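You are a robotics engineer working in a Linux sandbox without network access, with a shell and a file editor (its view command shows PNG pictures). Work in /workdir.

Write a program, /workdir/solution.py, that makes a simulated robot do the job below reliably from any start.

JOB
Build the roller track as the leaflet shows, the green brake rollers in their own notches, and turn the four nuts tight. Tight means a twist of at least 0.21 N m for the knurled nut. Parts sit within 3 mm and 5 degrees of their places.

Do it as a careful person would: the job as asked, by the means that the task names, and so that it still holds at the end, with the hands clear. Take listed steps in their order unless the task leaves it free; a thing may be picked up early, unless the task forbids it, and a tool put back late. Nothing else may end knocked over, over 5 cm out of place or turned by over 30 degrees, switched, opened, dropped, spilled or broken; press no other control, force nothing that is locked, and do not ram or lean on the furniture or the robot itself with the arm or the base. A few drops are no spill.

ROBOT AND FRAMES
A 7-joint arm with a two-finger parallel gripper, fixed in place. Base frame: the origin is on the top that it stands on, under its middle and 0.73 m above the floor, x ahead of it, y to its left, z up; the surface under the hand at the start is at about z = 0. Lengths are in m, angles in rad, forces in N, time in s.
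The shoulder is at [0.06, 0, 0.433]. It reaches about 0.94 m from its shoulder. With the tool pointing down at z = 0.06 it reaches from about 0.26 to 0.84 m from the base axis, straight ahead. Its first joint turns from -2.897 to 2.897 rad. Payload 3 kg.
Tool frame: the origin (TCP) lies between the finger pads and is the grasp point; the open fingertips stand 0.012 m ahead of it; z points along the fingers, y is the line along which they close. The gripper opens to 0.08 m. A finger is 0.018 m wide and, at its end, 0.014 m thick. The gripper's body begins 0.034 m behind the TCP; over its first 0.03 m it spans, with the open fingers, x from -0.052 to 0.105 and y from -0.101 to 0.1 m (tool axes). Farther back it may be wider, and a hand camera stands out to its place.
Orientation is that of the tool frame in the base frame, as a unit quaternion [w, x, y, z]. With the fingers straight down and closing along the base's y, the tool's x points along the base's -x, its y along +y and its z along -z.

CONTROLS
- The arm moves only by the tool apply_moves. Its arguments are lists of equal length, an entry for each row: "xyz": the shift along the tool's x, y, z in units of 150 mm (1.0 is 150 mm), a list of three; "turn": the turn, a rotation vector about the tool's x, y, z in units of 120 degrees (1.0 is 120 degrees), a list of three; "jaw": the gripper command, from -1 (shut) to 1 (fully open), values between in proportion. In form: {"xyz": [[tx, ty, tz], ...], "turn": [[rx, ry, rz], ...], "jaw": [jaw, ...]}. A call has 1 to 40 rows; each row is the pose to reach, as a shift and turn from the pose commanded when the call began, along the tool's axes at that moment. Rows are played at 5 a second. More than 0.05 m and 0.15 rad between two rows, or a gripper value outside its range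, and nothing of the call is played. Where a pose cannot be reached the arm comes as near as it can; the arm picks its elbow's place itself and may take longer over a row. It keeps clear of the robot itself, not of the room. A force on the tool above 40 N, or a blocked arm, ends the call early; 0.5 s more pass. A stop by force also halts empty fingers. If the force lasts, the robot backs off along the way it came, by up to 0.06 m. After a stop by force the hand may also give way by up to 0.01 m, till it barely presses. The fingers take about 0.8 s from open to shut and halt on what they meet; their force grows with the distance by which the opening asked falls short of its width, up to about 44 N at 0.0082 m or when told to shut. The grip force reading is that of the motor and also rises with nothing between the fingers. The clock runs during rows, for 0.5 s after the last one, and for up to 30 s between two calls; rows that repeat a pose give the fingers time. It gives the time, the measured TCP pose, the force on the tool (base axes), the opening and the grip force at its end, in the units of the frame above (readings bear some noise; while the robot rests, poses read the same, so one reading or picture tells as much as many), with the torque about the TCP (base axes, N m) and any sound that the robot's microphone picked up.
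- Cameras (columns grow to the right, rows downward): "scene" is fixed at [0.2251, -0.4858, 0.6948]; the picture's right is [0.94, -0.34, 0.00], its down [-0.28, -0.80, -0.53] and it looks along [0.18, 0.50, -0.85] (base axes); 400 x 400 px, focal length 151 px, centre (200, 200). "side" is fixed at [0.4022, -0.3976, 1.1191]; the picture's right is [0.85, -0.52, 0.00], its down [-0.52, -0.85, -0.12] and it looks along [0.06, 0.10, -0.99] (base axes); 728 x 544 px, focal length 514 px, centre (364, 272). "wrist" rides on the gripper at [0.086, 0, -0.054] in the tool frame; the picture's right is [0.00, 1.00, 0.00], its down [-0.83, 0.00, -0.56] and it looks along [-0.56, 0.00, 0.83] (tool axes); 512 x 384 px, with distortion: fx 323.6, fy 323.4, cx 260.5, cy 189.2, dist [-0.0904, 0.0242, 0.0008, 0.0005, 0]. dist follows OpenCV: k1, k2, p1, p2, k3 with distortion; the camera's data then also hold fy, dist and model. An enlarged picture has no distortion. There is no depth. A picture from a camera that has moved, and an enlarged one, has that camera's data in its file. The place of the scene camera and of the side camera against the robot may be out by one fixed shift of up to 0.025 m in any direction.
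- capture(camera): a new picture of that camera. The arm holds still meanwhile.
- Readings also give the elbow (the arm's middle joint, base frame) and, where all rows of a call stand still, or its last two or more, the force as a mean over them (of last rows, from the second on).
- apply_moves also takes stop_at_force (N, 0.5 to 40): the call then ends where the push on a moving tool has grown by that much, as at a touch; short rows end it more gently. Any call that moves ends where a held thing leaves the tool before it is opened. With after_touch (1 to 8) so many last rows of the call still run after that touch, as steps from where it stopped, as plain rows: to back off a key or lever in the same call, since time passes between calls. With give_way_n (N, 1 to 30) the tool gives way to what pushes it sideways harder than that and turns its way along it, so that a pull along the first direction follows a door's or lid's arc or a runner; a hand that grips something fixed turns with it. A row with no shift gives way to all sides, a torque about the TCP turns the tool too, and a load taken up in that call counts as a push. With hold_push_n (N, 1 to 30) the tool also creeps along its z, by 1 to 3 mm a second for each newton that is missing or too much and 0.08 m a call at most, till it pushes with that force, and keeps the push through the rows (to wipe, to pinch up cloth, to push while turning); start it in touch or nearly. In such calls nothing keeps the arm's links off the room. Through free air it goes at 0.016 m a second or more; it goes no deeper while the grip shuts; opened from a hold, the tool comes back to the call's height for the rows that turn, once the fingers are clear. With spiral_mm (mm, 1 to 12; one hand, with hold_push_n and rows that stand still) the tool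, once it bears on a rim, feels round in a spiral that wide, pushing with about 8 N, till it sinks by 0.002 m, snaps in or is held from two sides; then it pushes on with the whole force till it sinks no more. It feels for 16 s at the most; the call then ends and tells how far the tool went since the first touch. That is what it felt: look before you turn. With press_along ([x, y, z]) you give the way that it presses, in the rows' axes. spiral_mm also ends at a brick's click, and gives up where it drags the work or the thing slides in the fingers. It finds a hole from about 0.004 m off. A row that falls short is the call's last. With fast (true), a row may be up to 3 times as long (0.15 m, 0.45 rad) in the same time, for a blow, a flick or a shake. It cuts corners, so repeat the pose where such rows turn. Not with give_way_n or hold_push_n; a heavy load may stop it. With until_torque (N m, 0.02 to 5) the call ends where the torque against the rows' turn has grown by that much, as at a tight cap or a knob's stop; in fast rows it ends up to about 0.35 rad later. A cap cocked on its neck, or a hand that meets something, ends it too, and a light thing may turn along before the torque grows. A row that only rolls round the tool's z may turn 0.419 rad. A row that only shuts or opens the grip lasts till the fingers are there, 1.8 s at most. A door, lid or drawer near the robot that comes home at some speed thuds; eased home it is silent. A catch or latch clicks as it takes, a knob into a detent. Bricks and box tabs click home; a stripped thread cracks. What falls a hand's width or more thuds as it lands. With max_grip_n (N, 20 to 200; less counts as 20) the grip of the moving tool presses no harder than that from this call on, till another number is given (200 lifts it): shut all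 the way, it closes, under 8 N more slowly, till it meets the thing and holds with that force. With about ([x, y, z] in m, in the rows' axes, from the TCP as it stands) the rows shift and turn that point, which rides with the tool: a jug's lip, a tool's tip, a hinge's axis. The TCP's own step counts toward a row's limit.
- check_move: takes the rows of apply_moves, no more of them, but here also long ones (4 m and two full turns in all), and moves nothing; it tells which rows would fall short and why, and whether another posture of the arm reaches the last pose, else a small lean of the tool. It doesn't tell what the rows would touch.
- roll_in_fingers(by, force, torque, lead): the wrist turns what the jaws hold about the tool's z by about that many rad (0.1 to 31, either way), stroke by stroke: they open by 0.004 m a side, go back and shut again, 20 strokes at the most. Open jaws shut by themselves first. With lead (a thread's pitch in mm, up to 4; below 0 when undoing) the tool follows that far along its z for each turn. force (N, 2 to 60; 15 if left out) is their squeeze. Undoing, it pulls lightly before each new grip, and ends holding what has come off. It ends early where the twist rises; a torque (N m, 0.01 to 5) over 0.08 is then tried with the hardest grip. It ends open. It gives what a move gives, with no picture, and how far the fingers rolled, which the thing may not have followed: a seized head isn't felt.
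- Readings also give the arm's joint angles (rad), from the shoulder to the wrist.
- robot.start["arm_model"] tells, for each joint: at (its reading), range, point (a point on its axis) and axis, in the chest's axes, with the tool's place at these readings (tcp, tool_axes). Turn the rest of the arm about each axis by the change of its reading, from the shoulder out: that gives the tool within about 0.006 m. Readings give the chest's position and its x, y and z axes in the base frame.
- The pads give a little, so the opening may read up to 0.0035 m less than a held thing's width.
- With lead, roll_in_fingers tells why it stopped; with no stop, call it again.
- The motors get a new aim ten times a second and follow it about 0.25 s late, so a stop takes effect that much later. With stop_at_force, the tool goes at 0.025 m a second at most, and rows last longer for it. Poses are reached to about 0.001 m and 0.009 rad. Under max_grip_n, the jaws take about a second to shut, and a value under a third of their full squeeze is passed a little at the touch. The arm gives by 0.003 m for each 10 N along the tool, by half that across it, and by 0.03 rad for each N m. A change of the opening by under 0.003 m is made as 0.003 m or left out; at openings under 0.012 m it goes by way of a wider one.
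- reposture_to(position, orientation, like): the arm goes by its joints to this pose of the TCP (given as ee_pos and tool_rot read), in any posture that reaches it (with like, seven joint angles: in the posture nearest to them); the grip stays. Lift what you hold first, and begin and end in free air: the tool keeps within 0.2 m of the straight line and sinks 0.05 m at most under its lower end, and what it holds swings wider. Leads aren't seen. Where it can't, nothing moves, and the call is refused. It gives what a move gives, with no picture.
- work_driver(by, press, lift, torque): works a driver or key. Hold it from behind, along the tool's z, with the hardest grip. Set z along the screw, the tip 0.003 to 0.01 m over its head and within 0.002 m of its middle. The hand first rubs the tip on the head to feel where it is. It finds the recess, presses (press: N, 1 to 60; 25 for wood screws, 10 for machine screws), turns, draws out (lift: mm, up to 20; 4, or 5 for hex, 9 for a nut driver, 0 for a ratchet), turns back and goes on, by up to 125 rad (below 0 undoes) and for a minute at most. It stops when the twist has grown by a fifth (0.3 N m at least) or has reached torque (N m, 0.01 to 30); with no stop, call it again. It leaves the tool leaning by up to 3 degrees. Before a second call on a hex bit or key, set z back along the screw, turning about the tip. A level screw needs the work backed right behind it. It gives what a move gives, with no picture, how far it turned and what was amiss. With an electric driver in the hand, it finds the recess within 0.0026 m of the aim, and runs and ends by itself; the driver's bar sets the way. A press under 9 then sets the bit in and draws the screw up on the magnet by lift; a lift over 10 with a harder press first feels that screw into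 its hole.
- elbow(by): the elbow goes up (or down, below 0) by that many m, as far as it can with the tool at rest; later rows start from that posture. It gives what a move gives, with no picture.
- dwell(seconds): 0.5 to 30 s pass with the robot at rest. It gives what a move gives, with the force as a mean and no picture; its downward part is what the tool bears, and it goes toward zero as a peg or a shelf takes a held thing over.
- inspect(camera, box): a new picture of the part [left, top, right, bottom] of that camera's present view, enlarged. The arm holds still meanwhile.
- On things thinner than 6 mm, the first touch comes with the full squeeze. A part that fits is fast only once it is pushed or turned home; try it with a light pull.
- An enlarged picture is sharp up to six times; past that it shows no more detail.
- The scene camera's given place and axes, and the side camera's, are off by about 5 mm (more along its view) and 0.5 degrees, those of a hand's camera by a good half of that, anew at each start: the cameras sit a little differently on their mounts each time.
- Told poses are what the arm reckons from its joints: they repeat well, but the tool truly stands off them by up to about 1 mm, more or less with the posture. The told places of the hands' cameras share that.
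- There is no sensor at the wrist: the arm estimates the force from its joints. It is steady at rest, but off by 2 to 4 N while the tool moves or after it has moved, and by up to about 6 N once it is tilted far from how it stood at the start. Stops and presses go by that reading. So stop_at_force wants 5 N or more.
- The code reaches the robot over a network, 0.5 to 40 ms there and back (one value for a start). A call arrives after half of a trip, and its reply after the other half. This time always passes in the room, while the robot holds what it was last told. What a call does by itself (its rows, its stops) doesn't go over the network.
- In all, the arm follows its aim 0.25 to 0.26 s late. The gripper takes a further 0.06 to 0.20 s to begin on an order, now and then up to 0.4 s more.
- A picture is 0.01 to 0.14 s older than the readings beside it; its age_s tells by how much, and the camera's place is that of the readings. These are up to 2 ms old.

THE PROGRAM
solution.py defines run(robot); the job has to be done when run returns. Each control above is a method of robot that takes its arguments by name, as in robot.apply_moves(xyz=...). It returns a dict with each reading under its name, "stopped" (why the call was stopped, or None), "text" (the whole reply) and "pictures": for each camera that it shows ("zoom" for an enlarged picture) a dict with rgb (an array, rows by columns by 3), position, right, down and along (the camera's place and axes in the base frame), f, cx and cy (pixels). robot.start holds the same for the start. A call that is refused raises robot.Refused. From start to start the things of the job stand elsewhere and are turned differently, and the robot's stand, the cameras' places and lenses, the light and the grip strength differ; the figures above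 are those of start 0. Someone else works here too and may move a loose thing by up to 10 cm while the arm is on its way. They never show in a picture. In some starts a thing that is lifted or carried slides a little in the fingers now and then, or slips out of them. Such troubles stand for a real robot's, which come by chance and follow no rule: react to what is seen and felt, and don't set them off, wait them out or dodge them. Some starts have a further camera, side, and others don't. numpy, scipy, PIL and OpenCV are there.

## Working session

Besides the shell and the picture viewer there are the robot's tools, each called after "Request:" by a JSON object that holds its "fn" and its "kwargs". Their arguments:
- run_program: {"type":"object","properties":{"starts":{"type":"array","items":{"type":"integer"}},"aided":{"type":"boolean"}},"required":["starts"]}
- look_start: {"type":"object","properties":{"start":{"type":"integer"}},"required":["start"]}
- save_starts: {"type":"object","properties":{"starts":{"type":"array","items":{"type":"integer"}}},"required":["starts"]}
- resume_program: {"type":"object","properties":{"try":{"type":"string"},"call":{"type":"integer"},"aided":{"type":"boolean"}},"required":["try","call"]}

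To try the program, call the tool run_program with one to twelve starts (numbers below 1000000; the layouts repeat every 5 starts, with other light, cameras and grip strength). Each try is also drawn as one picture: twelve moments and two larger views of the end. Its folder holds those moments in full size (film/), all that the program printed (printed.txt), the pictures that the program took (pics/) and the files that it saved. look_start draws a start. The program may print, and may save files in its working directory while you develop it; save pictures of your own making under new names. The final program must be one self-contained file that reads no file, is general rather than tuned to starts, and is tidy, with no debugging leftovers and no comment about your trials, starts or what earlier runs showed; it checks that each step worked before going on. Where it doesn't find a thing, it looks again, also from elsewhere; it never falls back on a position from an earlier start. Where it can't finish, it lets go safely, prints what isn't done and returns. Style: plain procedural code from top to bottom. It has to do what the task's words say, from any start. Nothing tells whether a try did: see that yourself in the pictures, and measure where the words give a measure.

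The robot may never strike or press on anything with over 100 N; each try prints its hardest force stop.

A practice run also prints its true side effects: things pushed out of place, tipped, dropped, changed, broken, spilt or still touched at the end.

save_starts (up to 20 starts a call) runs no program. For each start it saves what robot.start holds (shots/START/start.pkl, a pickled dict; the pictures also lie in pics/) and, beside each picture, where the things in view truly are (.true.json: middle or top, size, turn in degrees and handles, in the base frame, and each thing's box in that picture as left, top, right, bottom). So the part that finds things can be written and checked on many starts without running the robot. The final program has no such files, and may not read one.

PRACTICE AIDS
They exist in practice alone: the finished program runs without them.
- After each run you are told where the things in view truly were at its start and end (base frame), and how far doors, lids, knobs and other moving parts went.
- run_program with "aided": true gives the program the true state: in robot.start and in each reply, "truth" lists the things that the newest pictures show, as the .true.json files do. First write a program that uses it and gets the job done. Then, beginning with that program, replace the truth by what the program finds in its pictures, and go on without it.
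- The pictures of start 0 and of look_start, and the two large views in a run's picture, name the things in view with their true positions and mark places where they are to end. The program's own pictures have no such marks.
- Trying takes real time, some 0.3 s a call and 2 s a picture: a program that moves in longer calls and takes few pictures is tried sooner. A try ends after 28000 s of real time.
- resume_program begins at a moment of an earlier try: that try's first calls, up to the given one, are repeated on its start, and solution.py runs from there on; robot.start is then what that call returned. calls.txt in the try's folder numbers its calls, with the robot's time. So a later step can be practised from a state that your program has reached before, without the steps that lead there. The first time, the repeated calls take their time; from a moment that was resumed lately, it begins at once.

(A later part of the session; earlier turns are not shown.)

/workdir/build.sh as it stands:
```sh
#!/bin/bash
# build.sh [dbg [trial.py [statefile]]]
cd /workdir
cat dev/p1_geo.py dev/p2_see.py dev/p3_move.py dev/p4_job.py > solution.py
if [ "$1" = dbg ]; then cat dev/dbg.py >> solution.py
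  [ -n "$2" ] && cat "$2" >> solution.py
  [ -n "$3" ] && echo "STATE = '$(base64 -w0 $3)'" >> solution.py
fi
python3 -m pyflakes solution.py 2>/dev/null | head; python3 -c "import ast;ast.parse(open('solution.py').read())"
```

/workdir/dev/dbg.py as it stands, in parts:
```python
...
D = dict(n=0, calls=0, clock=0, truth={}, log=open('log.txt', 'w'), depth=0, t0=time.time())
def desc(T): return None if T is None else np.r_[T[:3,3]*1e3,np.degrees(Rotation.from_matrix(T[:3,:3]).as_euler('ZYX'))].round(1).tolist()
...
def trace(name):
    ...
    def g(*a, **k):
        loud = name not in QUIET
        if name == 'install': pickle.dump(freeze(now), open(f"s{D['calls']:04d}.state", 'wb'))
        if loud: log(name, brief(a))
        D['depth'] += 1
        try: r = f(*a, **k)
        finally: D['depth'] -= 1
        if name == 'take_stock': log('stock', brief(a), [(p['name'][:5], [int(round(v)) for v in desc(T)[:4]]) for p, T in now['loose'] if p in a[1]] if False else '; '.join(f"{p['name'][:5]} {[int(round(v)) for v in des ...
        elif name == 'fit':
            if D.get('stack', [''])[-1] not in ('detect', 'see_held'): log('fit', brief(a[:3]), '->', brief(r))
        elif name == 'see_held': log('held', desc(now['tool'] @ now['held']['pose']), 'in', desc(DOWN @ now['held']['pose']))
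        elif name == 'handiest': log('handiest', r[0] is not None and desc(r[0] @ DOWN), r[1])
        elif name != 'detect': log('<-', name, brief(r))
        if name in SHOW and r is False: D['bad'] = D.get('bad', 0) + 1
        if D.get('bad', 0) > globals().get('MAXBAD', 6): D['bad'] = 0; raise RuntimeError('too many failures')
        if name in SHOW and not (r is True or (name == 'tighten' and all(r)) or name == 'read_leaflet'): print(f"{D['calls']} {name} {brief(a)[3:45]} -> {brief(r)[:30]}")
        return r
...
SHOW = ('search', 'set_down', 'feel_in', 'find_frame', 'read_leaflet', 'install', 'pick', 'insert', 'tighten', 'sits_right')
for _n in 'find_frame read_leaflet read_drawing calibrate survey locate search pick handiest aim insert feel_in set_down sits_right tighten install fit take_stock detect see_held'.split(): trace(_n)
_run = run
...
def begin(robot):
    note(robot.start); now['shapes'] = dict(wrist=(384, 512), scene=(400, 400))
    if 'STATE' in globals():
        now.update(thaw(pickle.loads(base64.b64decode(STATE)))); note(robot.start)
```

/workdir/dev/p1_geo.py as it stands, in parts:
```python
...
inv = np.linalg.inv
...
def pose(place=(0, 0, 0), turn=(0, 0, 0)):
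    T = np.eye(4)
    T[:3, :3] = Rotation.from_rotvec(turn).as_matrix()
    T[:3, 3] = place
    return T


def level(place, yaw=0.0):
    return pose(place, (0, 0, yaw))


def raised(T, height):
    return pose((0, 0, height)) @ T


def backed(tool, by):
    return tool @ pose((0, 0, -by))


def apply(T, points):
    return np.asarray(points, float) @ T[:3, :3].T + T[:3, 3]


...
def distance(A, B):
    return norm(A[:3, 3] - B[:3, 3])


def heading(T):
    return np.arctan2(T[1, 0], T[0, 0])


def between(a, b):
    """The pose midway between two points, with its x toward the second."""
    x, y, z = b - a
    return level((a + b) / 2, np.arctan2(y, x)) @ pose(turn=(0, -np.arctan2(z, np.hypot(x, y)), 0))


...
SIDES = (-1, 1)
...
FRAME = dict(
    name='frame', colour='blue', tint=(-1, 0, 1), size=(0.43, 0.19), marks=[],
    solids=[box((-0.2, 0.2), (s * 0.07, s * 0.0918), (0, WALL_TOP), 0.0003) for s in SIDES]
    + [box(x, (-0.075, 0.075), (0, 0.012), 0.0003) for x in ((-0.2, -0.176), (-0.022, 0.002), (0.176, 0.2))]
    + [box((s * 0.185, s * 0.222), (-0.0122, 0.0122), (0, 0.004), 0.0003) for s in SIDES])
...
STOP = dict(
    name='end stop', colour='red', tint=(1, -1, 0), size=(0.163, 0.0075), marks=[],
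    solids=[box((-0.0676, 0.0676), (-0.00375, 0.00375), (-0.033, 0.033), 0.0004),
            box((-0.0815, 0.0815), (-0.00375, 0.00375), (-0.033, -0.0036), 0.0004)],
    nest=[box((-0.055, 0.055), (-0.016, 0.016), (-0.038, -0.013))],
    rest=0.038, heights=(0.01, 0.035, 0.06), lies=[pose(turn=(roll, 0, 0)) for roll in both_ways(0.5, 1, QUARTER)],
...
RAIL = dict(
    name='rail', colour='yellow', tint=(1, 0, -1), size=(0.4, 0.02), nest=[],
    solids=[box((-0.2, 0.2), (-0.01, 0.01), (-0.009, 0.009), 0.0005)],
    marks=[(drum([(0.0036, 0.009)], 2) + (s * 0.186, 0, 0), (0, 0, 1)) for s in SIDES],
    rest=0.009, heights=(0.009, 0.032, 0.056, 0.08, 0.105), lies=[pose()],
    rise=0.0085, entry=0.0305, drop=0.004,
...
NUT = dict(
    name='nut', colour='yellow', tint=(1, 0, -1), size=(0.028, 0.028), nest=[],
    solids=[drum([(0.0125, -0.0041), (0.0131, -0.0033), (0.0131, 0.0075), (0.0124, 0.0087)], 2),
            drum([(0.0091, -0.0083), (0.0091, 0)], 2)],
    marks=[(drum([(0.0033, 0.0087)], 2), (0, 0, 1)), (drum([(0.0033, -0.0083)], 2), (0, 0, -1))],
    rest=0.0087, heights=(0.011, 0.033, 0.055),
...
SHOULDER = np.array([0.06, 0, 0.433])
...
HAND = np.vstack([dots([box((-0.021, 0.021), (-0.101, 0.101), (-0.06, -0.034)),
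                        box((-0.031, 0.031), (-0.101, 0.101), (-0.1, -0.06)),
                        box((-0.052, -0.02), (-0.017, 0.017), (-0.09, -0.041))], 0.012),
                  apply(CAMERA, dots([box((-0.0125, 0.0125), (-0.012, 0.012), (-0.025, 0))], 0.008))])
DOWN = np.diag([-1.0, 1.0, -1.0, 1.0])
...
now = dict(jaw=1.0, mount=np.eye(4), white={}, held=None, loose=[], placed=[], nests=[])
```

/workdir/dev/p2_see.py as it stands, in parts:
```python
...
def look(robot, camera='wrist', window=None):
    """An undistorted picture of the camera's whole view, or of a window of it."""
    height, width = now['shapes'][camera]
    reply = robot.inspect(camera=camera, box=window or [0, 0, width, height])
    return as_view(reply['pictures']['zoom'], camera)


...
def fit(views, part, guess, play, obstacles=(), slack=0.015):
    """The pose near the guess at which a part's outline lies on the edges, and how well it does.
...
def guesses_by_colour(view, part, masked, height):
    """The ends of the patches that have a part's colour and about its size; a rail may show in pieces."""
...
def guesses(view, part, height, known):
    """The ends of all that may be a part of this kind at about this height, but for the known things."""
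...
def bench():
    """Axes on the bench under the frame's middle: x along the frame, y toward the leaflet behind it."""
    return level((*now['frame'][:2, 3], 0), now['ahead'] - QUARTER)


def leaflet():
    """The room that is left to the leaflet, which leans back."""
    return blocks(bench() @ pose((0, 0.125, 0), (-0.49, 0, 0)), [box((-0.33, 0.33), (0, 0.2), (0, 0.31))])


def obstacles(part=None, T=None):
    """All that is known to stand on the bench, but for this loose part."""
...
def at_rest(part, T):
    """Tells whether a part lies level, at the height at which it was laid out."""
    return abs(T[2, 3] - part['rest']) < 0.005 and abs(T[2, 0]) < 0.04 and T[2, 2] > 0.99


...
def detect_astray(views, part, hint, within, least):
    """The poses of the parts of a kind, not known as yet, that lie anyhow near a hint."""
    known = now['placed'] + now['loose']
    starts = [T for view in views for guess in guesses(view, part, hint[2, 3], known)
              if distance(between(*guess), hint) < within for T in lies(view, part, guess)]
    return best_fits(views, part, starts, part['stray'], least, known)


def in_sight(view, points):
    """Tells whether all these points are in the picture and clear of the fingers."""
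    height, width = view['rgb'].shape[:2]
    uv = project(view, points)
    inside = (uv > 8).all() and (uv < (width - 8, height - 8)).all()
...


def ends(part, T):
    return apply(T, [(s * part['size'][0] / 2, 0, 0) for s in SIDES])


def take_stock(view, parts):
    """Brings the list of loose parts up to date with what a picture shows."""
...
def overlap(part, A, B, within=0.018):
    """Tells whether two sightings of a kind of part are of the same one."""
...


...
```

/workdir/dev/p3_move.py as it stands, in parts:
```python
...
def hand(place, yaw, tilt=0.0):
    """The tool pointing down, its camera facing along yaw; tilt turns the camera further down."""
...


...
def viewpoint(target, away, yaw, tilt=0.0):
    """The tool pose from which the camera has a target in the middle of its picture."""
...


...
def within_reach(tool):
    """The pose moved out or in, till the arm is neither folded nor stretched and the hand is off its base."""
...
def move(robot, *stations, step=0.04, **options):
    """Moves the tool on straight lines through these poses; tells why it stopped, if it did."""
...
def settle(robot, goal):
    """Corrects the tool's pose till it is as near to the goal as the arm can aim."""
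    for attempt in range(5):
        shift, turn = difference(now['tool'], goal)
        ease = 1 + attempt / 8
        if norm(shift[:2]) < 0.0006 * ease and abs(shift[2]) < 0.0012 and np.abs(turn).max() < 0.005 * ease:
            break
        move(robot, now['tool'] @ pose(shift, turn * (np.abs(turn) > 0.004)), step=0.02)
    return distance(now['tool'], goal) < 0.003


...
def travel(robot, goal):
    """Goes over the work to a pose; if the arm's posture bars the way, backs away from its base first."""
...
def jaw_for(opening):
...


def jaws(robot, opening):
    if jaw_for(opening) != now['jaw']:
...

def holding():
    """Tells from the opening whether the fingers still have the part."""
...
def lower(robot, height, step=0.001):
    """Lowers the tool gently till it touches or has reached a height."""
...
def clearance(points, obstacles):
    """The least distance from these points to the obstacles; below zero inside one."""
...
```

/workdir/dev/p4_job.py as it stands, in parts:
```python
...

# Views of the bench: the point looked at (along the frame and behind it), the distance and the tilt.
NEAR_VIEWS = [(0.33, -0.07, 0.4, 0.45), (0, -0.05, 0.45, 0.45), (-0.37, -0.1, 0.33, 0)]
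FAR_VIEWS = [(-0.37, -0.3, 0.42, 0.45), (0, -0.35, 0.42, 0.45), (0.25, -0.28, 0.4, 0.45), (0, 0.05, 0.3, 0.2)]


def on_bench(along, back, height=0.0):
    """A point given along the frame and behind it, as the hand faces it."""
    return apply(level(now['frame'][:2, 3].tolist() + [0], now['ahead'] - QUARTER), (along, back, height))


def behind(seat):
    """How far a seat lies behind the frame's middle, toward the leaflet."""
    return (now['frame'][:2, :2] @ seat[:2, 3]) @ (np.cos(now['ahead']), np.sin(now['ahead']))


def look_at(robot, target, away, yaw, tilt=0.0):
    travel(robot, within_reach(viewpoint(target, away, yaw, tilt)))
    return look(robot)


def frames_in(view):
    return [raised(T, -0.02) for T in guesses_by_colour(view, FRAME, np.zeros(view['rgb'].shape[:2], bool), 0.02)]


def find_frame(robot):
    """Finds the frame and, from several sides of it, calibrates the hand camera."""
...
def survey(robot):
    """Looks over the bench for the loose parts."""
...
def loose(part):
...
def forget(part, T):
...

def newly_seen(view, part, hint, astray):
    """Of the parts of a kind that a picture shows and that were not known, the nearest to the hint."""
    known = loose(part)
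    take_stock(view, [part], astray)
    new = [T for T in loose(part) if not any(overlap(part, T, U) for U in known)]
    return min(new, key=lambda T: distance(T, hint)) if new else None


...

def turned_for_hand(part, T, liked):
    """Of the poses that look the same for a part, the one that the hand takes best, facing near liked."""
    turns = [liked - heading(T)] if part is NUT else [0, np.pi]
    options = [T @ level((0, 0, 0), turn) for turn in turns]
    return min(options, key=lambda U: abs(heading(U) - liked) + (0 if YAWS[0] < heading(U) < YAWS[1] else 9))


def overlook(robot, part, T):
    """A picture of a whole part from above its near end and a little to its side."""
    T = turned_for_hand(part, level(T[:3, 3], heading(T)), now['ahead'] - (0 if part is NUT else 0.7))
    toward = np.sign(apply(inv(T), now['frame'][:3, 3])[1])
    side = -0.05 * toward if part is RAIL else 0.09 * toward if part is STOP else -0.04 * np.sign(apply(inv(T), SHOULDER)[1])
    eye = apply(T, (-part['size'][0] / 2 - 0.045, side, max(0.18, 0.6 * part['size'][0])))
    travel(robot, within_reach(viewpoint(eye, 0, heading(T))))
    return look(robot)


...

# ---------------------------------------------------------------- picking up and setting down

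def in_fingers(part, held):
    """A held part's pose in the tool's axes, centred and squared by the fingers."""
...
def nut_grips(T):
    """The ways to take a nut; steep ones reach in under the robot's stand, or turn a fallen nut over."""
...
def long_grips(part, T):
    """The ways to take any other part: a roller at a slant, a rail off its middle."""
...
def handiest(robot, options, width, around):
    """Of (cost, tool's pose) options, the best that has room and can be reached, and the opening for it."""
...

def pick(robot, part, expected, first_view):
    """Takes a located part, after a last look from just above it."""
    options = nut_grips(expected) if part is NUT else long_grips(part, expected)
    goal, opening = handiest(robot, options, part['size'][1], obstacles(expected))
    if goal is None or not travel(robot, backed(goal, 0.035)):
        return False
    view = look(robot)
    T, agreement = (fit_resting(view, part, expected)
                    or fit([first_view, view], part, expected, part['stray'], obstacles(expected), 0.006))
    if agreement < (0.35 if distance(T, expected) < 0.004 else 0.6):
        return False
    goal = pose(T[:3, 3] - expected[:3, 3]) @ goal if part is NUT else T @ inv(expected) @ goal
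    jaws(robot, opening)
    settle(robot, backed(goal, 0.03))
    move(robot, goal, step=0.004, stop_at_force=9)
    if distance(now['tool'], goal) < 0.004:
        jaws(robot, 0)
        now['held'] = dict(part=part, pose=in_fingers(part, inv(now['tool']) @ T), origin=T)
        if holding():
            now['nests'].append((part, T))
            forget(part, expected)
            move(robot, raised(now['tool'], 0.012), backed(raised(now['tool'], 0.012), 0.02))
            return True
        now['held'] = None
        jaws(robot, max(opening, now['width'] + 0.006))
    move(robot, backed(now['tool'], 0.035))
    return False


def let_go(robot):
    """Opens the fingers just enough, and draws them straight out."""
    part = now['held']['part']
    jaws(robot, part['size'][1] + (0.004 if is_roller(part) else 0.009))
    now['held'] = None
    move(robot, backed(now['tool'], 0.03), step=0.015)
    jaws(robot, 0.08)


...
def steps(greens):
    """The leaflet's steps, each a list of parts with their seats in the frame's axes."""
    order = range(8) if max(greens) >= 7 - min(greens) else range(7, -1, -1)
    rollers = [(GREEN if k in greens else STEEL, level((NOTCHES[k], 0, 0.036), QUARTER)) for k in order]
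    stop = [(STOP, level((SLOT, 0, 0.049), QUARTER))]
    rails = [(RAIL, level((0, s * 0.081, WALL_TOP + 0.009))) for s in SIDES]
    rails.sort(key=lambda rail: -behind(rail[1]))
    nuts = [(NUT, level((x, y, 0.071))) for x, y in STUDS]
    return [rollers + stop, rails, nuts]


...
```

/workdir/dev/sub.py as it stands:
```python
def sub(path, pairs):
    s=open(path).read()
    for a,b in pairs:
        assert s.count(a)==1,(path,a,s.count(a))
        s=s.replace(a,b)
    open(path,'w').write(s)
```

```bash
cd /workdir/dev; python3 - <<'E'
from sub import sub
s=open('p4_job.py').read()
a=s.index('# Views of the bench'); b=s.index('def frames_in')
s=s[:a]+'''# Views of the bench: the point looked at (along the frame and behind it), the distance and the tilt.
NEAR_VIEWS = [(0.33, -0.07, 0.4, 0.45), (0, -0.05, 0.45, 0.45), (-0.3, -0.05, 0.33, 0), (-0.46, -0.1, 0.33, 0)]
FAR_VIEWS = [(-0.37, -0.3, 0.42, 0.45), (0, -0.35, 0.42, 0.45), (0.25, -0.28, 0.4, 0.45), (0, 0.05, 0.3, 0.2)]


def on_bench(along, back, height=0.0):
    return apply(bench(), (along, back, height))


def look_at(robot, target, away, yaw, tilt=0.0):
    """A picture of a target, from as near to the place asked for as the leaflet and the arm's reach allow."""
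    tool = viewpoint(target, away, yaw, tilt)
    while clearance(apply(tool, HAND), leaflet()) < 0.015:
        tool = pose(-0.005 * bench()[:3, 1]) @ tool
    travel(robot, within_reach(tool))
    return look(robot)


'''+s[b:]
a=s.index('def newly_seen'); b=s.index('def turned_for_hand')
s=s[:a]+s[b:]
a=s.index('def overlook'); b=s.index('# ---------------------------------------------------------------- picking up')
s=s[:a]+'''def overlook(robot, part, T, side=None):
    """A picture of a whole part from above its near end and to one side of it."""
    T = turned_for_hand(part, level(T[:3, 3], heading(T)), now['ahead'] - (0 if part is NUT else 0.7))
    if side is None:
        to_frame, to_robot = np.sign(apply(inv(T), [now['frame'][:3, 3], SHOULDER])[:, 1])
        side = -0.05 * to_frame if part is RAIL else 0.09 * to_frame if part is STOP else -0.04 * to_robot
    eye = apply(T, (-part['size'][0] / 2 - 0.045, side, max(0.18, 0.6 * part['size'][0])))
    return look_at(robot, eye, 0, heading(T))


def locate(robot, part, hint):
    """The pose of a part that lies near the hint as it was laid out, and a close picture of it."""
    for _ in range(3):
        view = overlook(robot, part, hint)
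        forget(part, hint)
        known = loose(part)
        take_stock(view, [part])
        new = [T for T in loose(part) if not any(overlap(part, T, U) for U in known)]
        if not new:
            break
        found = min(new, key=lambda T: distance(T, hint))
        if distance(found, hint) < 0.025 and in_sight(view, ends(part, found)):
            forget(part, found)
            return found, [view]
        hint = found
    return None, None


def examine(robot, part, hint):
    """The pose of a part that may lie anyhow near the hint, and pictures from both of its sides."""
    length = part['size'][0]
    for _ in range(3):
        views = [overlook(robot, part, hint, side * (0.055 + 0.1 * length)) for side in SIDES]
        found = detect_astray(views, part, hint, 0.05 + length / 4, 0.45)
        if not found:
            break
        if distance(found[0], hint) < 0.04 and any(in_sight(view, ends(part, found[0])) for view in views):
            return found[0], views
        hint = found[0]
    return None, None


def search(robot, part, hint):
    """Like examine, for a part that has fallen or been moved: looks round the hint, then all over the bench."""
    hint = level((*hint[:2, 3], np.median(part['heights'])))
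    aims = [(hint[:3, 3], 0.28 + part['size'][0] / 2, now['ahead'] + turn, 0) for turn in (0, -1.2)]
    aims += [(on_bench(along, back), away, now['ahead'], tilt) for along, back, away, tilt in NEAR_VIEWS + FAR_VIEWS]
    for aim_at in aims:
        sightings = detect_astray([look_at(robot, *aim_at)], part, hint, 1.5, 0.35)[:3]
        for sighting in sorted(sightings, key=lambda T: distance(T, hint)):
            found, views = examine(robot, part, sighting)
            if found is not None:
                return found, views
    return None, None


'''+s[b:]
a=s.index('def pick('); b=s.index('def let_go')
s=s[:a]+'''def pick(robot, part, expected, views):
    """Takes a located part, after a last look from just above it; tells whether the fingers had it."""
    around = obstacles()
    options = nut_grips(expected) if part is NUT else long_grips(part, expected)
    goal, opening = handiest(robot, options, part['size'][1], around)
    if goal is None or not travel(robot, backed(goal, 0.035)):
        return False
    if at_rest(part, expected):
        start = level((*expected[:2, 3], part['rest']), heading(expected))
        T, agreement = fit([look(robot)], part, start, np.multiply(part['play'], (1, 1, 0, 1, 0, 1)), around, 0.006)
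    else:
        T, agreement = fit(views + [look(robot)], part, expected, part['stray'], around, 0.006)
    if agreement < (0.35 if distance(T, expected) < 0.004 else 0.6):
        return False
    goal = pose(T[:3, 3] - expected[:3, 3]) @ goal if part is NUT else T @ inv(expected) @ goal
    jaws(robot, opening)
    settle(robot, backed(goal, 0.03))
    move(robot, goal, step=0.004, stop_at_force=9)
    if distance(now['tool'], goal) < 0.004:
        jaws(robot, 0)
        now['held'] = dict(part=part, pose=in_fingers(part, inv(now['tool']) @ T))
        if holding():
            move(robot, raised(now['tool'], 0.012), backed(raised(now['tool'], 0.012), 0.02))
            return True
        now['held'] = None
        jaws(robot, max(opening, now['width'] + 0.006))
    move(robot, backed(now['tool'], 0.035))
    return False


'''+s[b:]
open('p4_job.py','w').write(s)
sub('p4_job.py',[
("return [raised(T, -0.02) for T in guesses_by_colour(view, FRAME, np.zeros(view['rgb'].shape[:2], bool), 0.02)]",
 "return [raised(between(*guess), -0.02) for guess in guesses(view, FRAME, 0.02, [])]"),
("rails.sort(key=lambda rail: -behind(rail[1]))","rails.sort(key=lambda rail: -(inv(bench()) @ now['frame'] @ rail[1])[1, 3])"),
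])
sub('p2_see.py',[("abs(T[2, 3] - part['rest']) < 0.005 and abs(T[2, 0]) < 0.04","abs(T[2, 3] - part['rest']) < 0.0045 and abs(T[2, 0]) < 0.04")])
E
cat > t_h.py <<'E'
def truth_of(robot, name):
    look(robot)
    return [(t['centre'], t['yaw'], t['tilt']) for t in D['truth'] if name in t['name']]
def trial(robot):
    begin(robot)
    find_frame(robot); survey(robot)
    hint = min(loose(RAIL), key=lambda T: T[1, 3])
    for k, (tip, push, up) in enumerate([(0.010, 0.018, 0.008), (0.010, 0.018, 0.008), (0.010, 0.018, 0.0), (0.010, 0.018, 0.0), (0.005, 0.018, 0.008), (0.005, 0.018, 0.008), (0.013, 0.02, 0.008), (0.013, 0.02, 0.008)]):
        jaws(robot, 0.08)
        T, views = locate(robot, RAIL, hint)
        if T is None: print('lost'); return
        T = turned_for_hand(RAIL, T, 0); hint = T
        way = 1 if k % 2 else -1
        tool = hand((*T[:2, 3], tip + 0.012), heading(T))
        jaws(robot, 0.05)
        travel(robot, backed(tool, 0.03)); settle(robot, backed(tool, 0.03)); move(robot, tool, step=0.01)
        start = tool @ pose((0, way * 0.015, 0))
        move(robot, start, raised(start @ pose((0, way * push, 0)), up), step=0.003)
        move(robot, backed(now['tool'], 0.06))
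        print((tip, push, up), desc(T)[:2], truth_of(robot, 'rail'))
E
cd ..; sed -i "s/find_frame read_leaflet read_drawing calibrate survey locate search pick/find_frame read_leaflet read_drawing calibrate survey locate search examine detect_astray pick/; s/not in ('detect', 'see_held')/not in ('detect', 'see_held', 'detect_astray')/" dev/dbg.py; ./build.sh dbg dev/t_h.py
```

```text
(no output)
```

Request:
{"fn": "run_program", "kwargs": {"starts": [0], "aided": true}}

```text
start 0: the program ran to its end; ended at 140 s after 100 calls; force stops 0; side effects: none; picture: runs/034_start0/film.png
truly, at the start (base frame, m): steel roller middle [0.213, -0.208, 0.026], turned 0.0 degrees; steel roller middle [0.783, -0.208, 0.026], turned 0.0 degrees; steel roller middle [0.121, -0.208, 0.026], turned 0.0 degrees; green brake roller middle [0.829, -0.208, 0.026], turned 0.0 degrees; steel roller middle [0.737, -0.208, 0.026], turned 0.0 degrees; steel roller middle [0.075, -0.208, 0.026], turned 0.0 degrees; green brake roller middle [0.875, -0.208, 0.026], turned 0.0 degrees; steel roller middle [0.167, -0.208, 0.026], turned 0.0 degrees; end stop middle [-0.045, -0.25, 0.038], turned 0.0 degrees; guide rail middle [0.331, -0.405, 0.009], turned 6.0 degrees; guide rail middle [0.637, -0.343, 0.009], turned -1.0 degrees; knurled nut middle [-0.02, -0.379, 0.009], turned -91.0 degrees; knurled nut middle [0.08, -0.354, 0.009], turned -57.0 degrees; knurled nut middle [0.024, -0.289, 0.009], turned -117.0 degrees; knurled nut middle [0.006, -0.226, 0.009], turned -89.0 degrees; track leaflet middle [0.439, 0.022, 0.133], turned -1.0 degrees
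truly, at the end (base frame, m): steel roller middle [0.213, -0.208, 0.026], turned 0.0 degrees; steel roller middle [0.783, -0.208, 0.026], turned 0.0 degrees; steel roller middle [0.121, -0.208, 0.026], turned 0.0 degrees; green brake roller middle [0.829, -0.208, 0.026], turned 0.0 degrees; steel roller middle [0.737, -0.208, 0.026], turned 0.0 degrees; steel roller middle [0.075, -0.208, 0.026], turned 0.0 degrees; green brake roller middle [0.875, -0.208, 0.026], turned 0.0 degrees; steel roller middle [0.167, -0.208, 0.026], turned 0.0 degrees; end stop middle [-0.045, -0.25, 0.038], turned 0.0 degrees; guide rail middle [0.33, -0.398, 0.009], turned 7.0 degrees; guide rail middle [0.637, -0.343, 0.009], turned -1.0 degrees; knurled nut middle [-0.02, -0.379, 0.009], turned -91.0 degrees; knurled nut middle [0.08, -0.354, 0.009], turned -57.0 degrees; knurled nut middle [0.024, -0.289, 0.009], turned -117.0 degrees; knurled nut middle [0.006, -0.226, 0.009], turned -89.0 degrees; track leaflet middle [0.439, 0.022, 0.133], turned -1.0 degrees
(0.01, 0.018, 0.008) [331.6, -403.5] [([0.333, -0.422, 0.009], 6.0, 0), ([0.637, -0.343, 0.009], -1.0, 0)]
(0.01, 0.018, 0.008) [333.1, -420.8] [([0.331, -0.404, 0.009], 6.0, 0), ([0.637, -0.343, 0.009], -1.0, 0)]
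(0.01, 0.018, 0.0) [331.1, -402.1] [([0.332, -0.421, 0.009], 6.0, 0), ([0.637, -0.343, 0.009], -1.0, 0)]
(0.01, 0.018, 0.0) [333.2, -419.7] [([0.33, -0.402, 0.009], 6.0, 0), ([0.637, -0.343, 0.009], -1.0, 0)]
(0.005, 0.018, 0.008) [330.4, -400.7] [([0.332, -0.419, 0.009], 6.0, 0), ([0.637, -0.343, 0.009], -1.0, 0)]
(0.005, 0.018, 0.008) [332.3, -418.2] [([0.33, -0.4, 0.009], 6.0, 0), ([0.637, -0.343, 0.009], -1.0, 0)]
(0.013, 0.02, 0.008) [330.4, -398.5] [([0.331, -0.412, 0.009], 6.0, 0), ([0.637, -0.343, 0.009], -1.0, 0)]
(0.013, 0.02, 0.008) [331.8, -410.5] [([0.33, -0.398, 0.009], 7.0, 0), ([0.637, -0.343, 0.009], -1.0, 0)]
clock 140.2 calls 100 views 26 real 120 j5 (1.307, 76)
```

```bash
cd /workdir; cat > dev/t_h.py <<'E'
def truth_of(robot, name):
    look(robot)
    return [(t['centre'], t['yaw'], t['tilt']) for t in D['truth'] if name in t['name']][:1]
def trial(robot):
    begin(robot)
    find_frame(robot); survey(robot)
    hint = min(loose(RAIL), key=lambda T: T[1, 3])
    for k, (lean, rise, gap, push, up) in enumerate([(0.52, 0.0115, 0.005, 0.025, 0.003)] * 4 + [(0.45, 0.0115, 0.005, 0.025, 0.003)] * 2 + [(0.52, 0.0135, 0.004, 0.025, 0.003)] * 2 + [(0.52, 0.0115, 0.008, 0.025, 0.003)] * 2):
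        jaws(robot, 0.08)
        T, views = locate(robot, RAIL, hint)
        if T is None: print('lost'); return
        T = turned_for_hand(RAIL, T, 0); hint = T
        way = 1 if k % 2 else -1
        tool = hand((*T[:2, 3], 0.009 + rise), heading(T))
        jaws(robot, 0.035)
        travel(robot, backed(tool, 0.03)); settle(robot, backed(tool, 0.03)); move(robot, tool, step=0.01)
        jaws(robot, 0); w = now['width']
        goal = level((*T[:2, 3], 0.04), heading(T)) @ pose(turn=(-way * lean, 0, 0)) @ DOWN
        move(robot, raised(now['tool'], 0.02), goal); settle(robot, goal)
        lower(robot, 0.018); z = now['tool'][2, 3]
        jaws(robot, w + gap)
        shift = level((0, 0, 0), heading(T))[:3, :3] @ (0, way * push, up)
        move(robot, pose(shift) @ now['tool'], step=0.003)
        move(robot, raised(now['tool'], 0.03))
        jaws(robot, 0.08)
        move(robot, raised(now['tool'], 0.06))
        print((lean, rise, gap), w, round(z, 4), desc(T)[:2], truth_of(robot, 'rail'))
E
./build.sh dbg dev/t_h.py
```

```text
(no output)
```

Request:
{"fn": "run_program", "kwargs": {"starts": [0], "aided": true}}

```text
start 0: the program ran to its end; ended at 107 s after 73 calls; force stops 6, the hardest at 63 N; side effects: none; picture: runs/035_start0/film.png
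truly, at the start (base frame, m): steel roller middle [0.213, -0.208, 0.026], turned 0.0 degrees; steel roller middle [0.783, -0.208, 0.026], turned 0.0 degrees; steel roller middle [0.121, -0.208, 0.026], turned 0.0 degrees; green brake roller middle [0.829, -0.208, 0.026], turned 0.0 degrees; steel roller middle [0.737, -0.208, 0.026], turned 0.0 degrees; steel roller middle [0.075, -0.208, 0.026], turned 0.0 degrees; green brake roller middle [0.875, -0.208, 0.026], turned 0.0 degrees; steel roller middle [0.167, -0.208, 0.026], turned 0.0 degrees; end stop middle [-0.045, -0.25, 0.038], turned 0.0 degrees; guide rail middle [0.331, -0.405, 0.009], turned 6.0 degrees; guide rail middle [0.637, -0.343, 0.009], turned -1.0 degrees; knurled nut middle [-0.02, -0.379, 0.009], turned -91.0 degrees; knurled nut middle [0.08, -0.354, 0.009], turned -57.0 degrees; knurled nut middle [0.024, -0.289, 0.009], turned -117.0 degrees; knurled nut middle [0.006, -0.226, 0.009], turned -89.0 degrees; track leaflet middle [0.439, 0.022, 0.133], turned -1.0 degrees
truly, at the end (base frame, m): steel roller middle [0.213, -0.208, 0.026], turned 0.0 degrees; steel roller middle [0.783, -0.208, 0.026], turned 0.0 degrees; steel roller middle [0.121, -0.208, 0.026], turned 0.0 degrees; green brake roller middle [0.829, -0.208, 0.026], turned 0.0 degrees; steel roller middle [0.737, -0.208, 0.026], turned 0.0 degrees; steel roller middle [0.075, -0.208, 0.026], turned 0.0 degrees; green brake roller middle [0.875, -0.208, 0.026], turned 0.0 degrees; steel roller middle [0.167, -0.208, 0.026], turned 0.0 degrees; end stop middle [-0.045, -0.25, 0.038], turned 0.0 degrees; guide rail middle [0.329, -0.38, 0.009], turned 4.0 degrees; guide rail middle [0.637, -0.343, 0.009], turned -1.0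 degrees; knurled nut middle [-0.02, -0.379, 0.009], turned -91.0 degrees; knurled nut middle [0.08, -0.354, 0.009], turned -57.0 degrees; knurled nut middle [0.024, -0.289, 0.009], turned -117.0 degrees; knurled nut middle [0.006, -0.226, 0.009], turned -89.0 degrees
(0.52, 0.0115, 0.005) 0.0195 0.0236 [331.3, -403.6] [([0.332, -0.393, 0.009], 5.0, 0)]
(0.52, 0.0115, 0.005) 0.0195 0.0459 [331.7, -391.0] [([0.329, -0.393, 0.009], 4.0, 0)]
(0.52, 0.0115, 0.005) 0.0195 0.0225 [329.4, -391.2] [([0.329, -0.38, 0.009], 4.0, 0)]
lost
clock 106.6 calls 73 views 17 real 104 j5 (2.265, 51)
```

```bash
cd /workdir; ./lg 035 24 75 230 | grep -v "view\|stock"
```

```text
[ 24 43.8] . apply 1 [331.2,-404.3,50.5,5.4,-0.2,0.1] w 0.0349 F [-1.5,-0.2,0.5]
[ 25 44.5] . apply 1 [331.8,-403.1,50.5,5.4,-0.2,0.1] w 0.0349 F [-1.7,-0.9,0.5]
[ 26 45.8] . apply 4 [329.9,-403.6,20.1,5.7,0.3,-0.1] w 0.0349 F [-1.6,-1.4,1.1]
[ 27 47.0] . apply 1 [330.2,-403.5,21.3,5.7,0.3,0.0] w 0.0195 F [-1.3,-0.5,2.0]
[ 28 48.5] . apply 5 [331.3,-403.5,39.9,6.1,0.1,29.6] w 0.0195 F [-0.9,0.4,-1.7] q [-0.4,1.0,-0.6,1.9,0.9,1.1,-1.7] 
[ 29 49.2] . apply 1 [331.2,-403.4,39.4,5.4,-0.0,29.6] w 0.0195 F [-0.5,0.4,-1.6]
[ 30 53.9] . apply 22 s9 [331.7,-404.2,23.6,5.5,0.3,29.6] w 0.0195 F [-1.1,0.9,0.9] q [-0.4,1.0,-0.6,1.9,0.9,1.1,-1.7] stopped in row 21: TOUCH
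[ 31 55.1] . apply 1 [331.6,-404.3,23.8,5.4,0.2,29.6] w 0.0244 F [-1.0,0.8,0.6]
[ 32 57.4] . apply 9 [334.3,-429.1,26.9,5.5,0.3,29.6] w 0.0244 F [-1.0,2.0,-2.4] q [-0.5,1.1,-0.6,1.8,0.9,1.1,-1.7] 
[ 33 58.1] . apply 1 [334.0,-428.2,56.4,5.4,0.2,29.6] w 0.0244 F [0.1,-0.3,-0.6]
[ 34 59.5] . apply 1 [334.1,-428.9,56.6,5.4,0.2,29.6] w 0.08 F [0.3,-0.1,-0.4]
[ 35 60.4] . apply 2 [333.7,-428.7,116.0,5.4,0.2,29.5] w 0.08 F [-0.5,-1.6,-2.2]
[ 36 60.4] locate (,rail,[331.3,-403.6,9.0,5.6,-0.0,-0.0])
[ 37 62.6] . apply 8 [177.3,-469.8,194.7,5.5,-0.2,0.1] w 0.08 F [1.0,1.7,-1.1] q [-0.2,0.5,-1.0,2.4,0.8,0.6,-2.0] 
[ 39 63.9] . apply 1 [177.6,-469.8,194.6,5.5,-0.2,0.1] w 0.0348 F [0.9,1.6,-0.9]
[ 40 66.2] . apply 9 [331.9,-390.7,50.4,5.5,-0.1,0.1] w 0.0348 F [-1.1,0.3,0.4] q [-0.2,0.8,-0.6,2.2,1.2,0.4,-1.9] 
[ 41 67.3] . apply 3 [331.2,-390.6,20.2,5.6,0.1,-0.2] w 0.0348 F [-1.4,0.6,1.4]
[ 42 68.3] . apply 1 [331.2,-390.5,20.4,5.0,0.1,-0.2] w 0.0195 F [-1.1,1.2,2.0]
[ 43 69.9] . apply 5 [330.9,-373.8,44.6,2.2,-1.1,-16.5] w 0.0195 F [-2.3,-2.7,0.5] q [-0.2,0.9,-0.4,2.2,2.0,0.1,-2.5] stopped in row 5: the force on the tool passed its limit at 40 N (the readings are from after the stop); the com
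[ 44 70.8] . apply 2 [329.9,-377.6,42.0,2.9,-0.6,-18.9] w 0.0195 F [-1.6,-0.5,-0.5] q stopped in row 2: the force on the tool passed its limit at 40 N (the readings are from after the stop); the commanded pose is now the measured 
[ 45 71.5] . apply 2 [328.6,-378.5,43.1,2.7,-0.8,-19.2] w 0.0195 F [-2.6,-1.1,-1.2] q stopped in row 2: the force on the tool passed its limit at 40 N (the readings are from after the stop); the commanded pose is now the measured 
[ 46 73.0] . apply 2 [328.1,-385.8,48.5,2.9,-0.4,-22.5] w 0.0195 F [-4.9,-9.3,15.1] q stopped in row 2: the force on the tool passed its limit at 63 N (the readings are from after the stop); the commanded pose is now the measured 
[ 47 73.7] . apply 1 [328.0,-381.4,46.1,3.1,-0.9,-21.2] w 0.0195 F [-0.8,0.5,-1.2] q stopped in row 1: the force on the tool passed its limit at 40 N (the readings are from after the stop); the commanded pose is now the measured o
[ 48 74.5] . apply 2 [327.0,-382.1,46.4,3.0,-0.6,-21.4] w 0.0195 F [-0.9,-0.3,-0.4] q stopped in row 2: the force on the tool passed its limit at 40 N (the readings are from after the stop); the commanded pose is now the measured 
[ 49 75.8] . apply 29 s9 [328.1,-380.8,45.9,3.1,-0.4,-20.8] w 0.0195 F [-1.7,0.1,0.0] q [-0.1,0.9,-0.5,2.2,2.2,0.1,-2.6] stopped in row 4: TOUCH
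[ 50 76.8] . apply 1 [327.9,-381.2,46.0,3.2,-0.8,-21.1] w 0.0244 F [-1.2,0.5,0.5]
[ 51 79.1] . apply 9 [325.2,-356.6,48.3,3.2,-0.7,-21.2] w 0.0244 F [-1.0,-1.3,-0.1] q [0.0,0.9,-0.6,2.2,2.3,0.2,-2.6] 
[ 52 79.8] . apply 1 [325.7,-356.1,78.9,3.3,-0.7,-21.1] w 0.0244 F [-0.7,-0.1,0.2]
[ 53 81.0] . apply 1 [325.5,-356.4,78.7,3.2,-0.7,-21.1] w 0.08 F [-0.6,0.2,0.3]
[ 54 81.9] . apply 2 [325.3,-355.6,138.3,3.2,-0.7,-21.1] w 0.08 F [-1.2,0.3,-0.7]
[ 55 81.9] locate (,rail,[331.7,-391.0,9.0,5.3,-0.0,-0.0])
[ 56 84.5] . apply 8 [177.4,-455.3,195.8,5.3,-0.1,-0.2] w 0.08 F [0.1,1.3,-1.1] q [-0.3,0.4,-0.9,2.5,0.7,0.5,-1.9] 
[ 58 85.8] . apply 1 [177.6,-455.2,195.6,5.3,-0.1,-0.2] w 0.0347 F [0.1,1.3,-1.2]
[ 59 88.1] . apply 9 [329.8,-391.4,50.4,3.8,0.2,-0.1] w 0.0347 F [-0.7,0.1,1.6] q [-0.4,0.8,-0.4,2.3,1.1,0.3,-1.8] 
[ 60 89.2] . apply 3 [329.6,-391.3,20.0,3.3,-0.0,0.3] w 0.0347 F [-0.4,0.7,-0.5]
[ 61 90.3] . apply 1 [329.4,-391.1,20.1,3.3,-0.0,0.5] w 0.0195 F [-0.7,1.7,0.7]
[ 62 91.9] . apply 5 [328.9,-391.4,39.9,4.0,-0.1,29.5] w 0.0195 F [-0.3,0.4,-3.2] q [-0.5,0.9,-0.5,2.0,0.8,1.0,-1.7] 
[ 63 92.6] . apply 1 [329.4,-391.4,39.4,3.5,0.1,30.2] w 0.0195 F [-0.3,0.4,-3.0]
[ 64 93.3] . apply 1 [329.5,-391.0,40.5,3.5,0.3,29.6] w 0.0195 F [0.4,0.1,-2.6]
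[ 65 98.2] . apply 23 s9 [329.8,-391.1,22.5,3.5,0.2,29.4] w 0.0195 F [-1.9,0.6,0.8] q [-0.6,0.9,-0.5,1.9,0.8,1.0,-1.7] stopped in row 22: TOUCH
[ 66 99.2] . apply 1 [330.1,-391.9,23.7,3.5,0.2,29.4] w 0.0241 F [-1.0,2.2,3.3]
[ 67 101.5] . apply 9 [331.0,-415.9,24.6,3.5,0.1,29.6] w 0.0244 F [-0.6,2.4,-0.9] q [-0.6,1.0,-0.5,1.9,0.8,1.0,-1.6] 
[ 68 102.2] . apply 1 [331.2,-415.3,55.4,3.5,0.2,29.4] w 0.0244 F [0.1,0.2,-2.5]
[ 69 103.5] . apply 1 [331.5,-415.6,55.3,3.5,0.2,29.4] w 0.08 F [0.2,0.1,-2.2]
[ 70 104.5] . apply 2 [331.3,-415.2,115.2,3.3,0.1,29.4] w 0.08 F [-0.3,0.6,-1.4]
[ 71 104.5] locate (,rail,[329.4,-391.2,9.0,3.7,-0.0,-0.0])
[ 72 106.6] . apply 8 [173.8,-452.0,195.2,3.9,0.0,-0.2] w 0.08 F [-0.1,0.6,1.0] q [-0.4,0.4,-0.8,2.5,0.6,0.5,-1.8] 
[ 73 106.6] <- locate (None,None)
```

```bash
cd /workdir/dev; python3 - <<'E'
from sub import sub
sub('p3_move.py',[("        move(robot, now['tool'] @ pose(shift, turn * (np.abs(turn) > 0.004)), step=0.02)\n",
"        if move(robot, now['tool'] @ pose(shift, turn * (np.abs(turn) > 0.004)), step=0.02):\n            return False\n")])
E
cd ..; cat > dev/t_h.py <<'E'
def truth_of(robot, name):
    look(robot)
    return [(t['centre'], t['yaw'], t['tilt']) for t in D['truth'] if name in t['name'] and t['centre'][0] < .5][:1]
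def trial(robot):
    begin(robot)
    find_frame(robot); survey(robot)
    home = turned_for_hand(RAIL, min(loose(RAIL), key=lambda T: T[1, 3]), 0)
    T = home
    for k, (lean, rise, gap, push, up) in enumerate([(0.52, 0.0115, 0.003, 0.025, 0.0), (0.52, 0.0085, 0.003, 0.025, 0.0), (0.52, 0.0085, 0.005, 0.025, 0.0), (0.52, 0.0065, 0.005, 0.025, 0.0), (0.52, 0.0085, -0.006, 0.05, 0.0), (0.52, 0.0085, -0.012, 0.05, 0.0), (0.62, 0.0085, -0.006, 0.05, 0.0)]):
        way = -1
        tool = hand((*T[:2, 3], 0.009 + rise), heading(T))
        jaws(robot, 0.035)
        travel(robot, backed(tool, 0.03)); settle(robot, backed(tool, 0.03)); move(robot, tool, step=0.01)
        jaws(robot, 0); w = now['width']
        goal = level((*home[:2, 3], 0.04), heading(home)) @ pose(turn=(-way * lean, 0, 0)) @ DOWN
        move(robot, raised(now['tool'], 0.02), goal); settle(robot, goal)
        lower(robot, 0.018); z = now['tool'][2, 3]
        look(robot)
        if gap > 0: jaws(robot, w + gap)
        else: now['jaw'] = jaw_for(w - gap)
        look(robot)
        shift = level((0, 0, 0), heading(T))[:3, :3] @ (0, way * push, up)
        move(robot, pose(shift) @ now['tool'], step=0.003 if gap > 0 else 0.01)
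        look(robot)
        move(robot, raised(now['tool'], 0.03))
        jaws(robot, 0.08)
        move(robot, raised(now['tool'], 0.06))
        overlook(robot, RAIL, home)
        t = truth_of(robot, 'rail')
        print((lean, rise, gap), w, round(z, 4), D['n'], t)
        T = level(t[0][0], np.radians(t[0][1]))
E
./build.sh dbg dev/t_h.py
```

```text
(no output)
```

Request:
{"fn": "run_program", "kwargs": {"starts": [0], "aided": true}}

```text
start 0: the program ran to its end; ended at 187 s after 147 calls; force stops 1, the hardest at 40 N; side effects: none; picture: runs/036_start0/film.png
truly, at the start (base frame, m): steel roller middle [0.213, -0.208, 0.026], turned 0.0 degrees; steel roller middle [0.783, -0.208, 0.026], turned 0.0 degrees; steel roller middle [0.121, -0.208, 0.026], turned 0.0 degrees; green brake roller middle [0.829, -0.208, 0.026], turned 0.0 degrees; steel roller middle [0.737, -0.208, 0.026], turned 0.0 degrees; steel roller middle [0.075, -0.208, 0.026], turned 0.0 degrees; green brake roller middle [0.875, -0.208, 0.026], turned 0.0 degrees; steel roller middle [0.167, -0.208, 0.026], turned 0.0 degrees; end stop middle [-0.045, -0.25, 0.038], turned 0.0 degrees; guide rail middle [0.331, -0.405, 0.009], turned 6.0 degrees; guide rail middle [0.637, -0.343, 0.009], turned -1.0 degrees; knurled nut middle [-0.02, -0.379, 0.009], turned -91.0 degrees; knurled nut middle [0.08, -0.354, 0.009], turned -57.0 degrees; knurled nut middle [0.024, -0.289, 0.009], turned -117.0 degrees; knurled nut middle [0.006, -0.226, 0.009], turned -89.0 degrees; track leaflet middle [0.439, 0.022, 0.133], turned -1.0 degrees
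truly, at the end (base frame, m): steel roller middle [0.213, -0.208, 0.026], turned 0.0 degrees; steel roller middle [0.783, -0.208, 0.026], turned 0.0 degrees; steel roller middle [0.121, -0.208, 0.026], turned 0.0 degrees; green brake roller middle [0.829, -0.208, 0.026], turned 0.0 degrees; steel roller middle [0.737, -0.208, 0.026], turned 0.0 degrees; steel roller middle [0.075, -0.208, 0.026], turned 0.0 degrees; green brake roller middle [0.875, -0.208, 0.026], turned 0.0 degrees; steel roller middle [0.167, -0.208, 0.026], turned 0.0 degrees; end stop middle [-0.045, -0.25, 0.038], turned 0.0 degrees; guide rail middle [0.329, -0.392, 0.009], turned 5.0 degrees; guide rail middle [0.637, -0.343, 0.009], turned -1.0 degrees; knurled nut middle [-0.02, -0.379, 0.009], turned -91.0 degrees; knurled nut middle [0.08, -0.354, 0.009], turned -57.0 degrees; knurled nut middle [0.024, -0.289, 0.009], turned -117.0 degrees; knurled nut middle [0.006, -0.226, 0.009], turned -89.0 degrees
(0.52, 0.0115, 0.003) 0.0195 0.0229 15 [([0.33, -0.394, 0.009], 6.0, 0)]
(0.52, 0.0085, 0.003) 0.0195 0.0225 20 [([0.332, -0.401, 0.009], 6.0, 0)]
(0.52, 0.0085, 0.005) 0.0196 0.0224 25 [([0.33, -0.394, 0.009], 5.0, 0)]
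(0.52, 0.0065, 0.005) 0.0196 0.0226 30 [([0.331, -0.394, 0.009], 6.0, 0)]
(0.52, 0.0085, -0.006) 0.0195 0.0224 35 [([0.33, -0.394, 0.009], 5.0, 0)]
(0.52, 0.0085, -0.012) 0.0196 0.0227 40 [([0.33, -0.393, 0.009], 6.0, 0)]
(0.62, 0.0085, -0.006) 0.0196 0.0253 45 [([0.329, -0.392, 0.009], 5.0, 0)]
clock 186.7 calls 147 views 45 real 196 j5 (1.267, 25)
```

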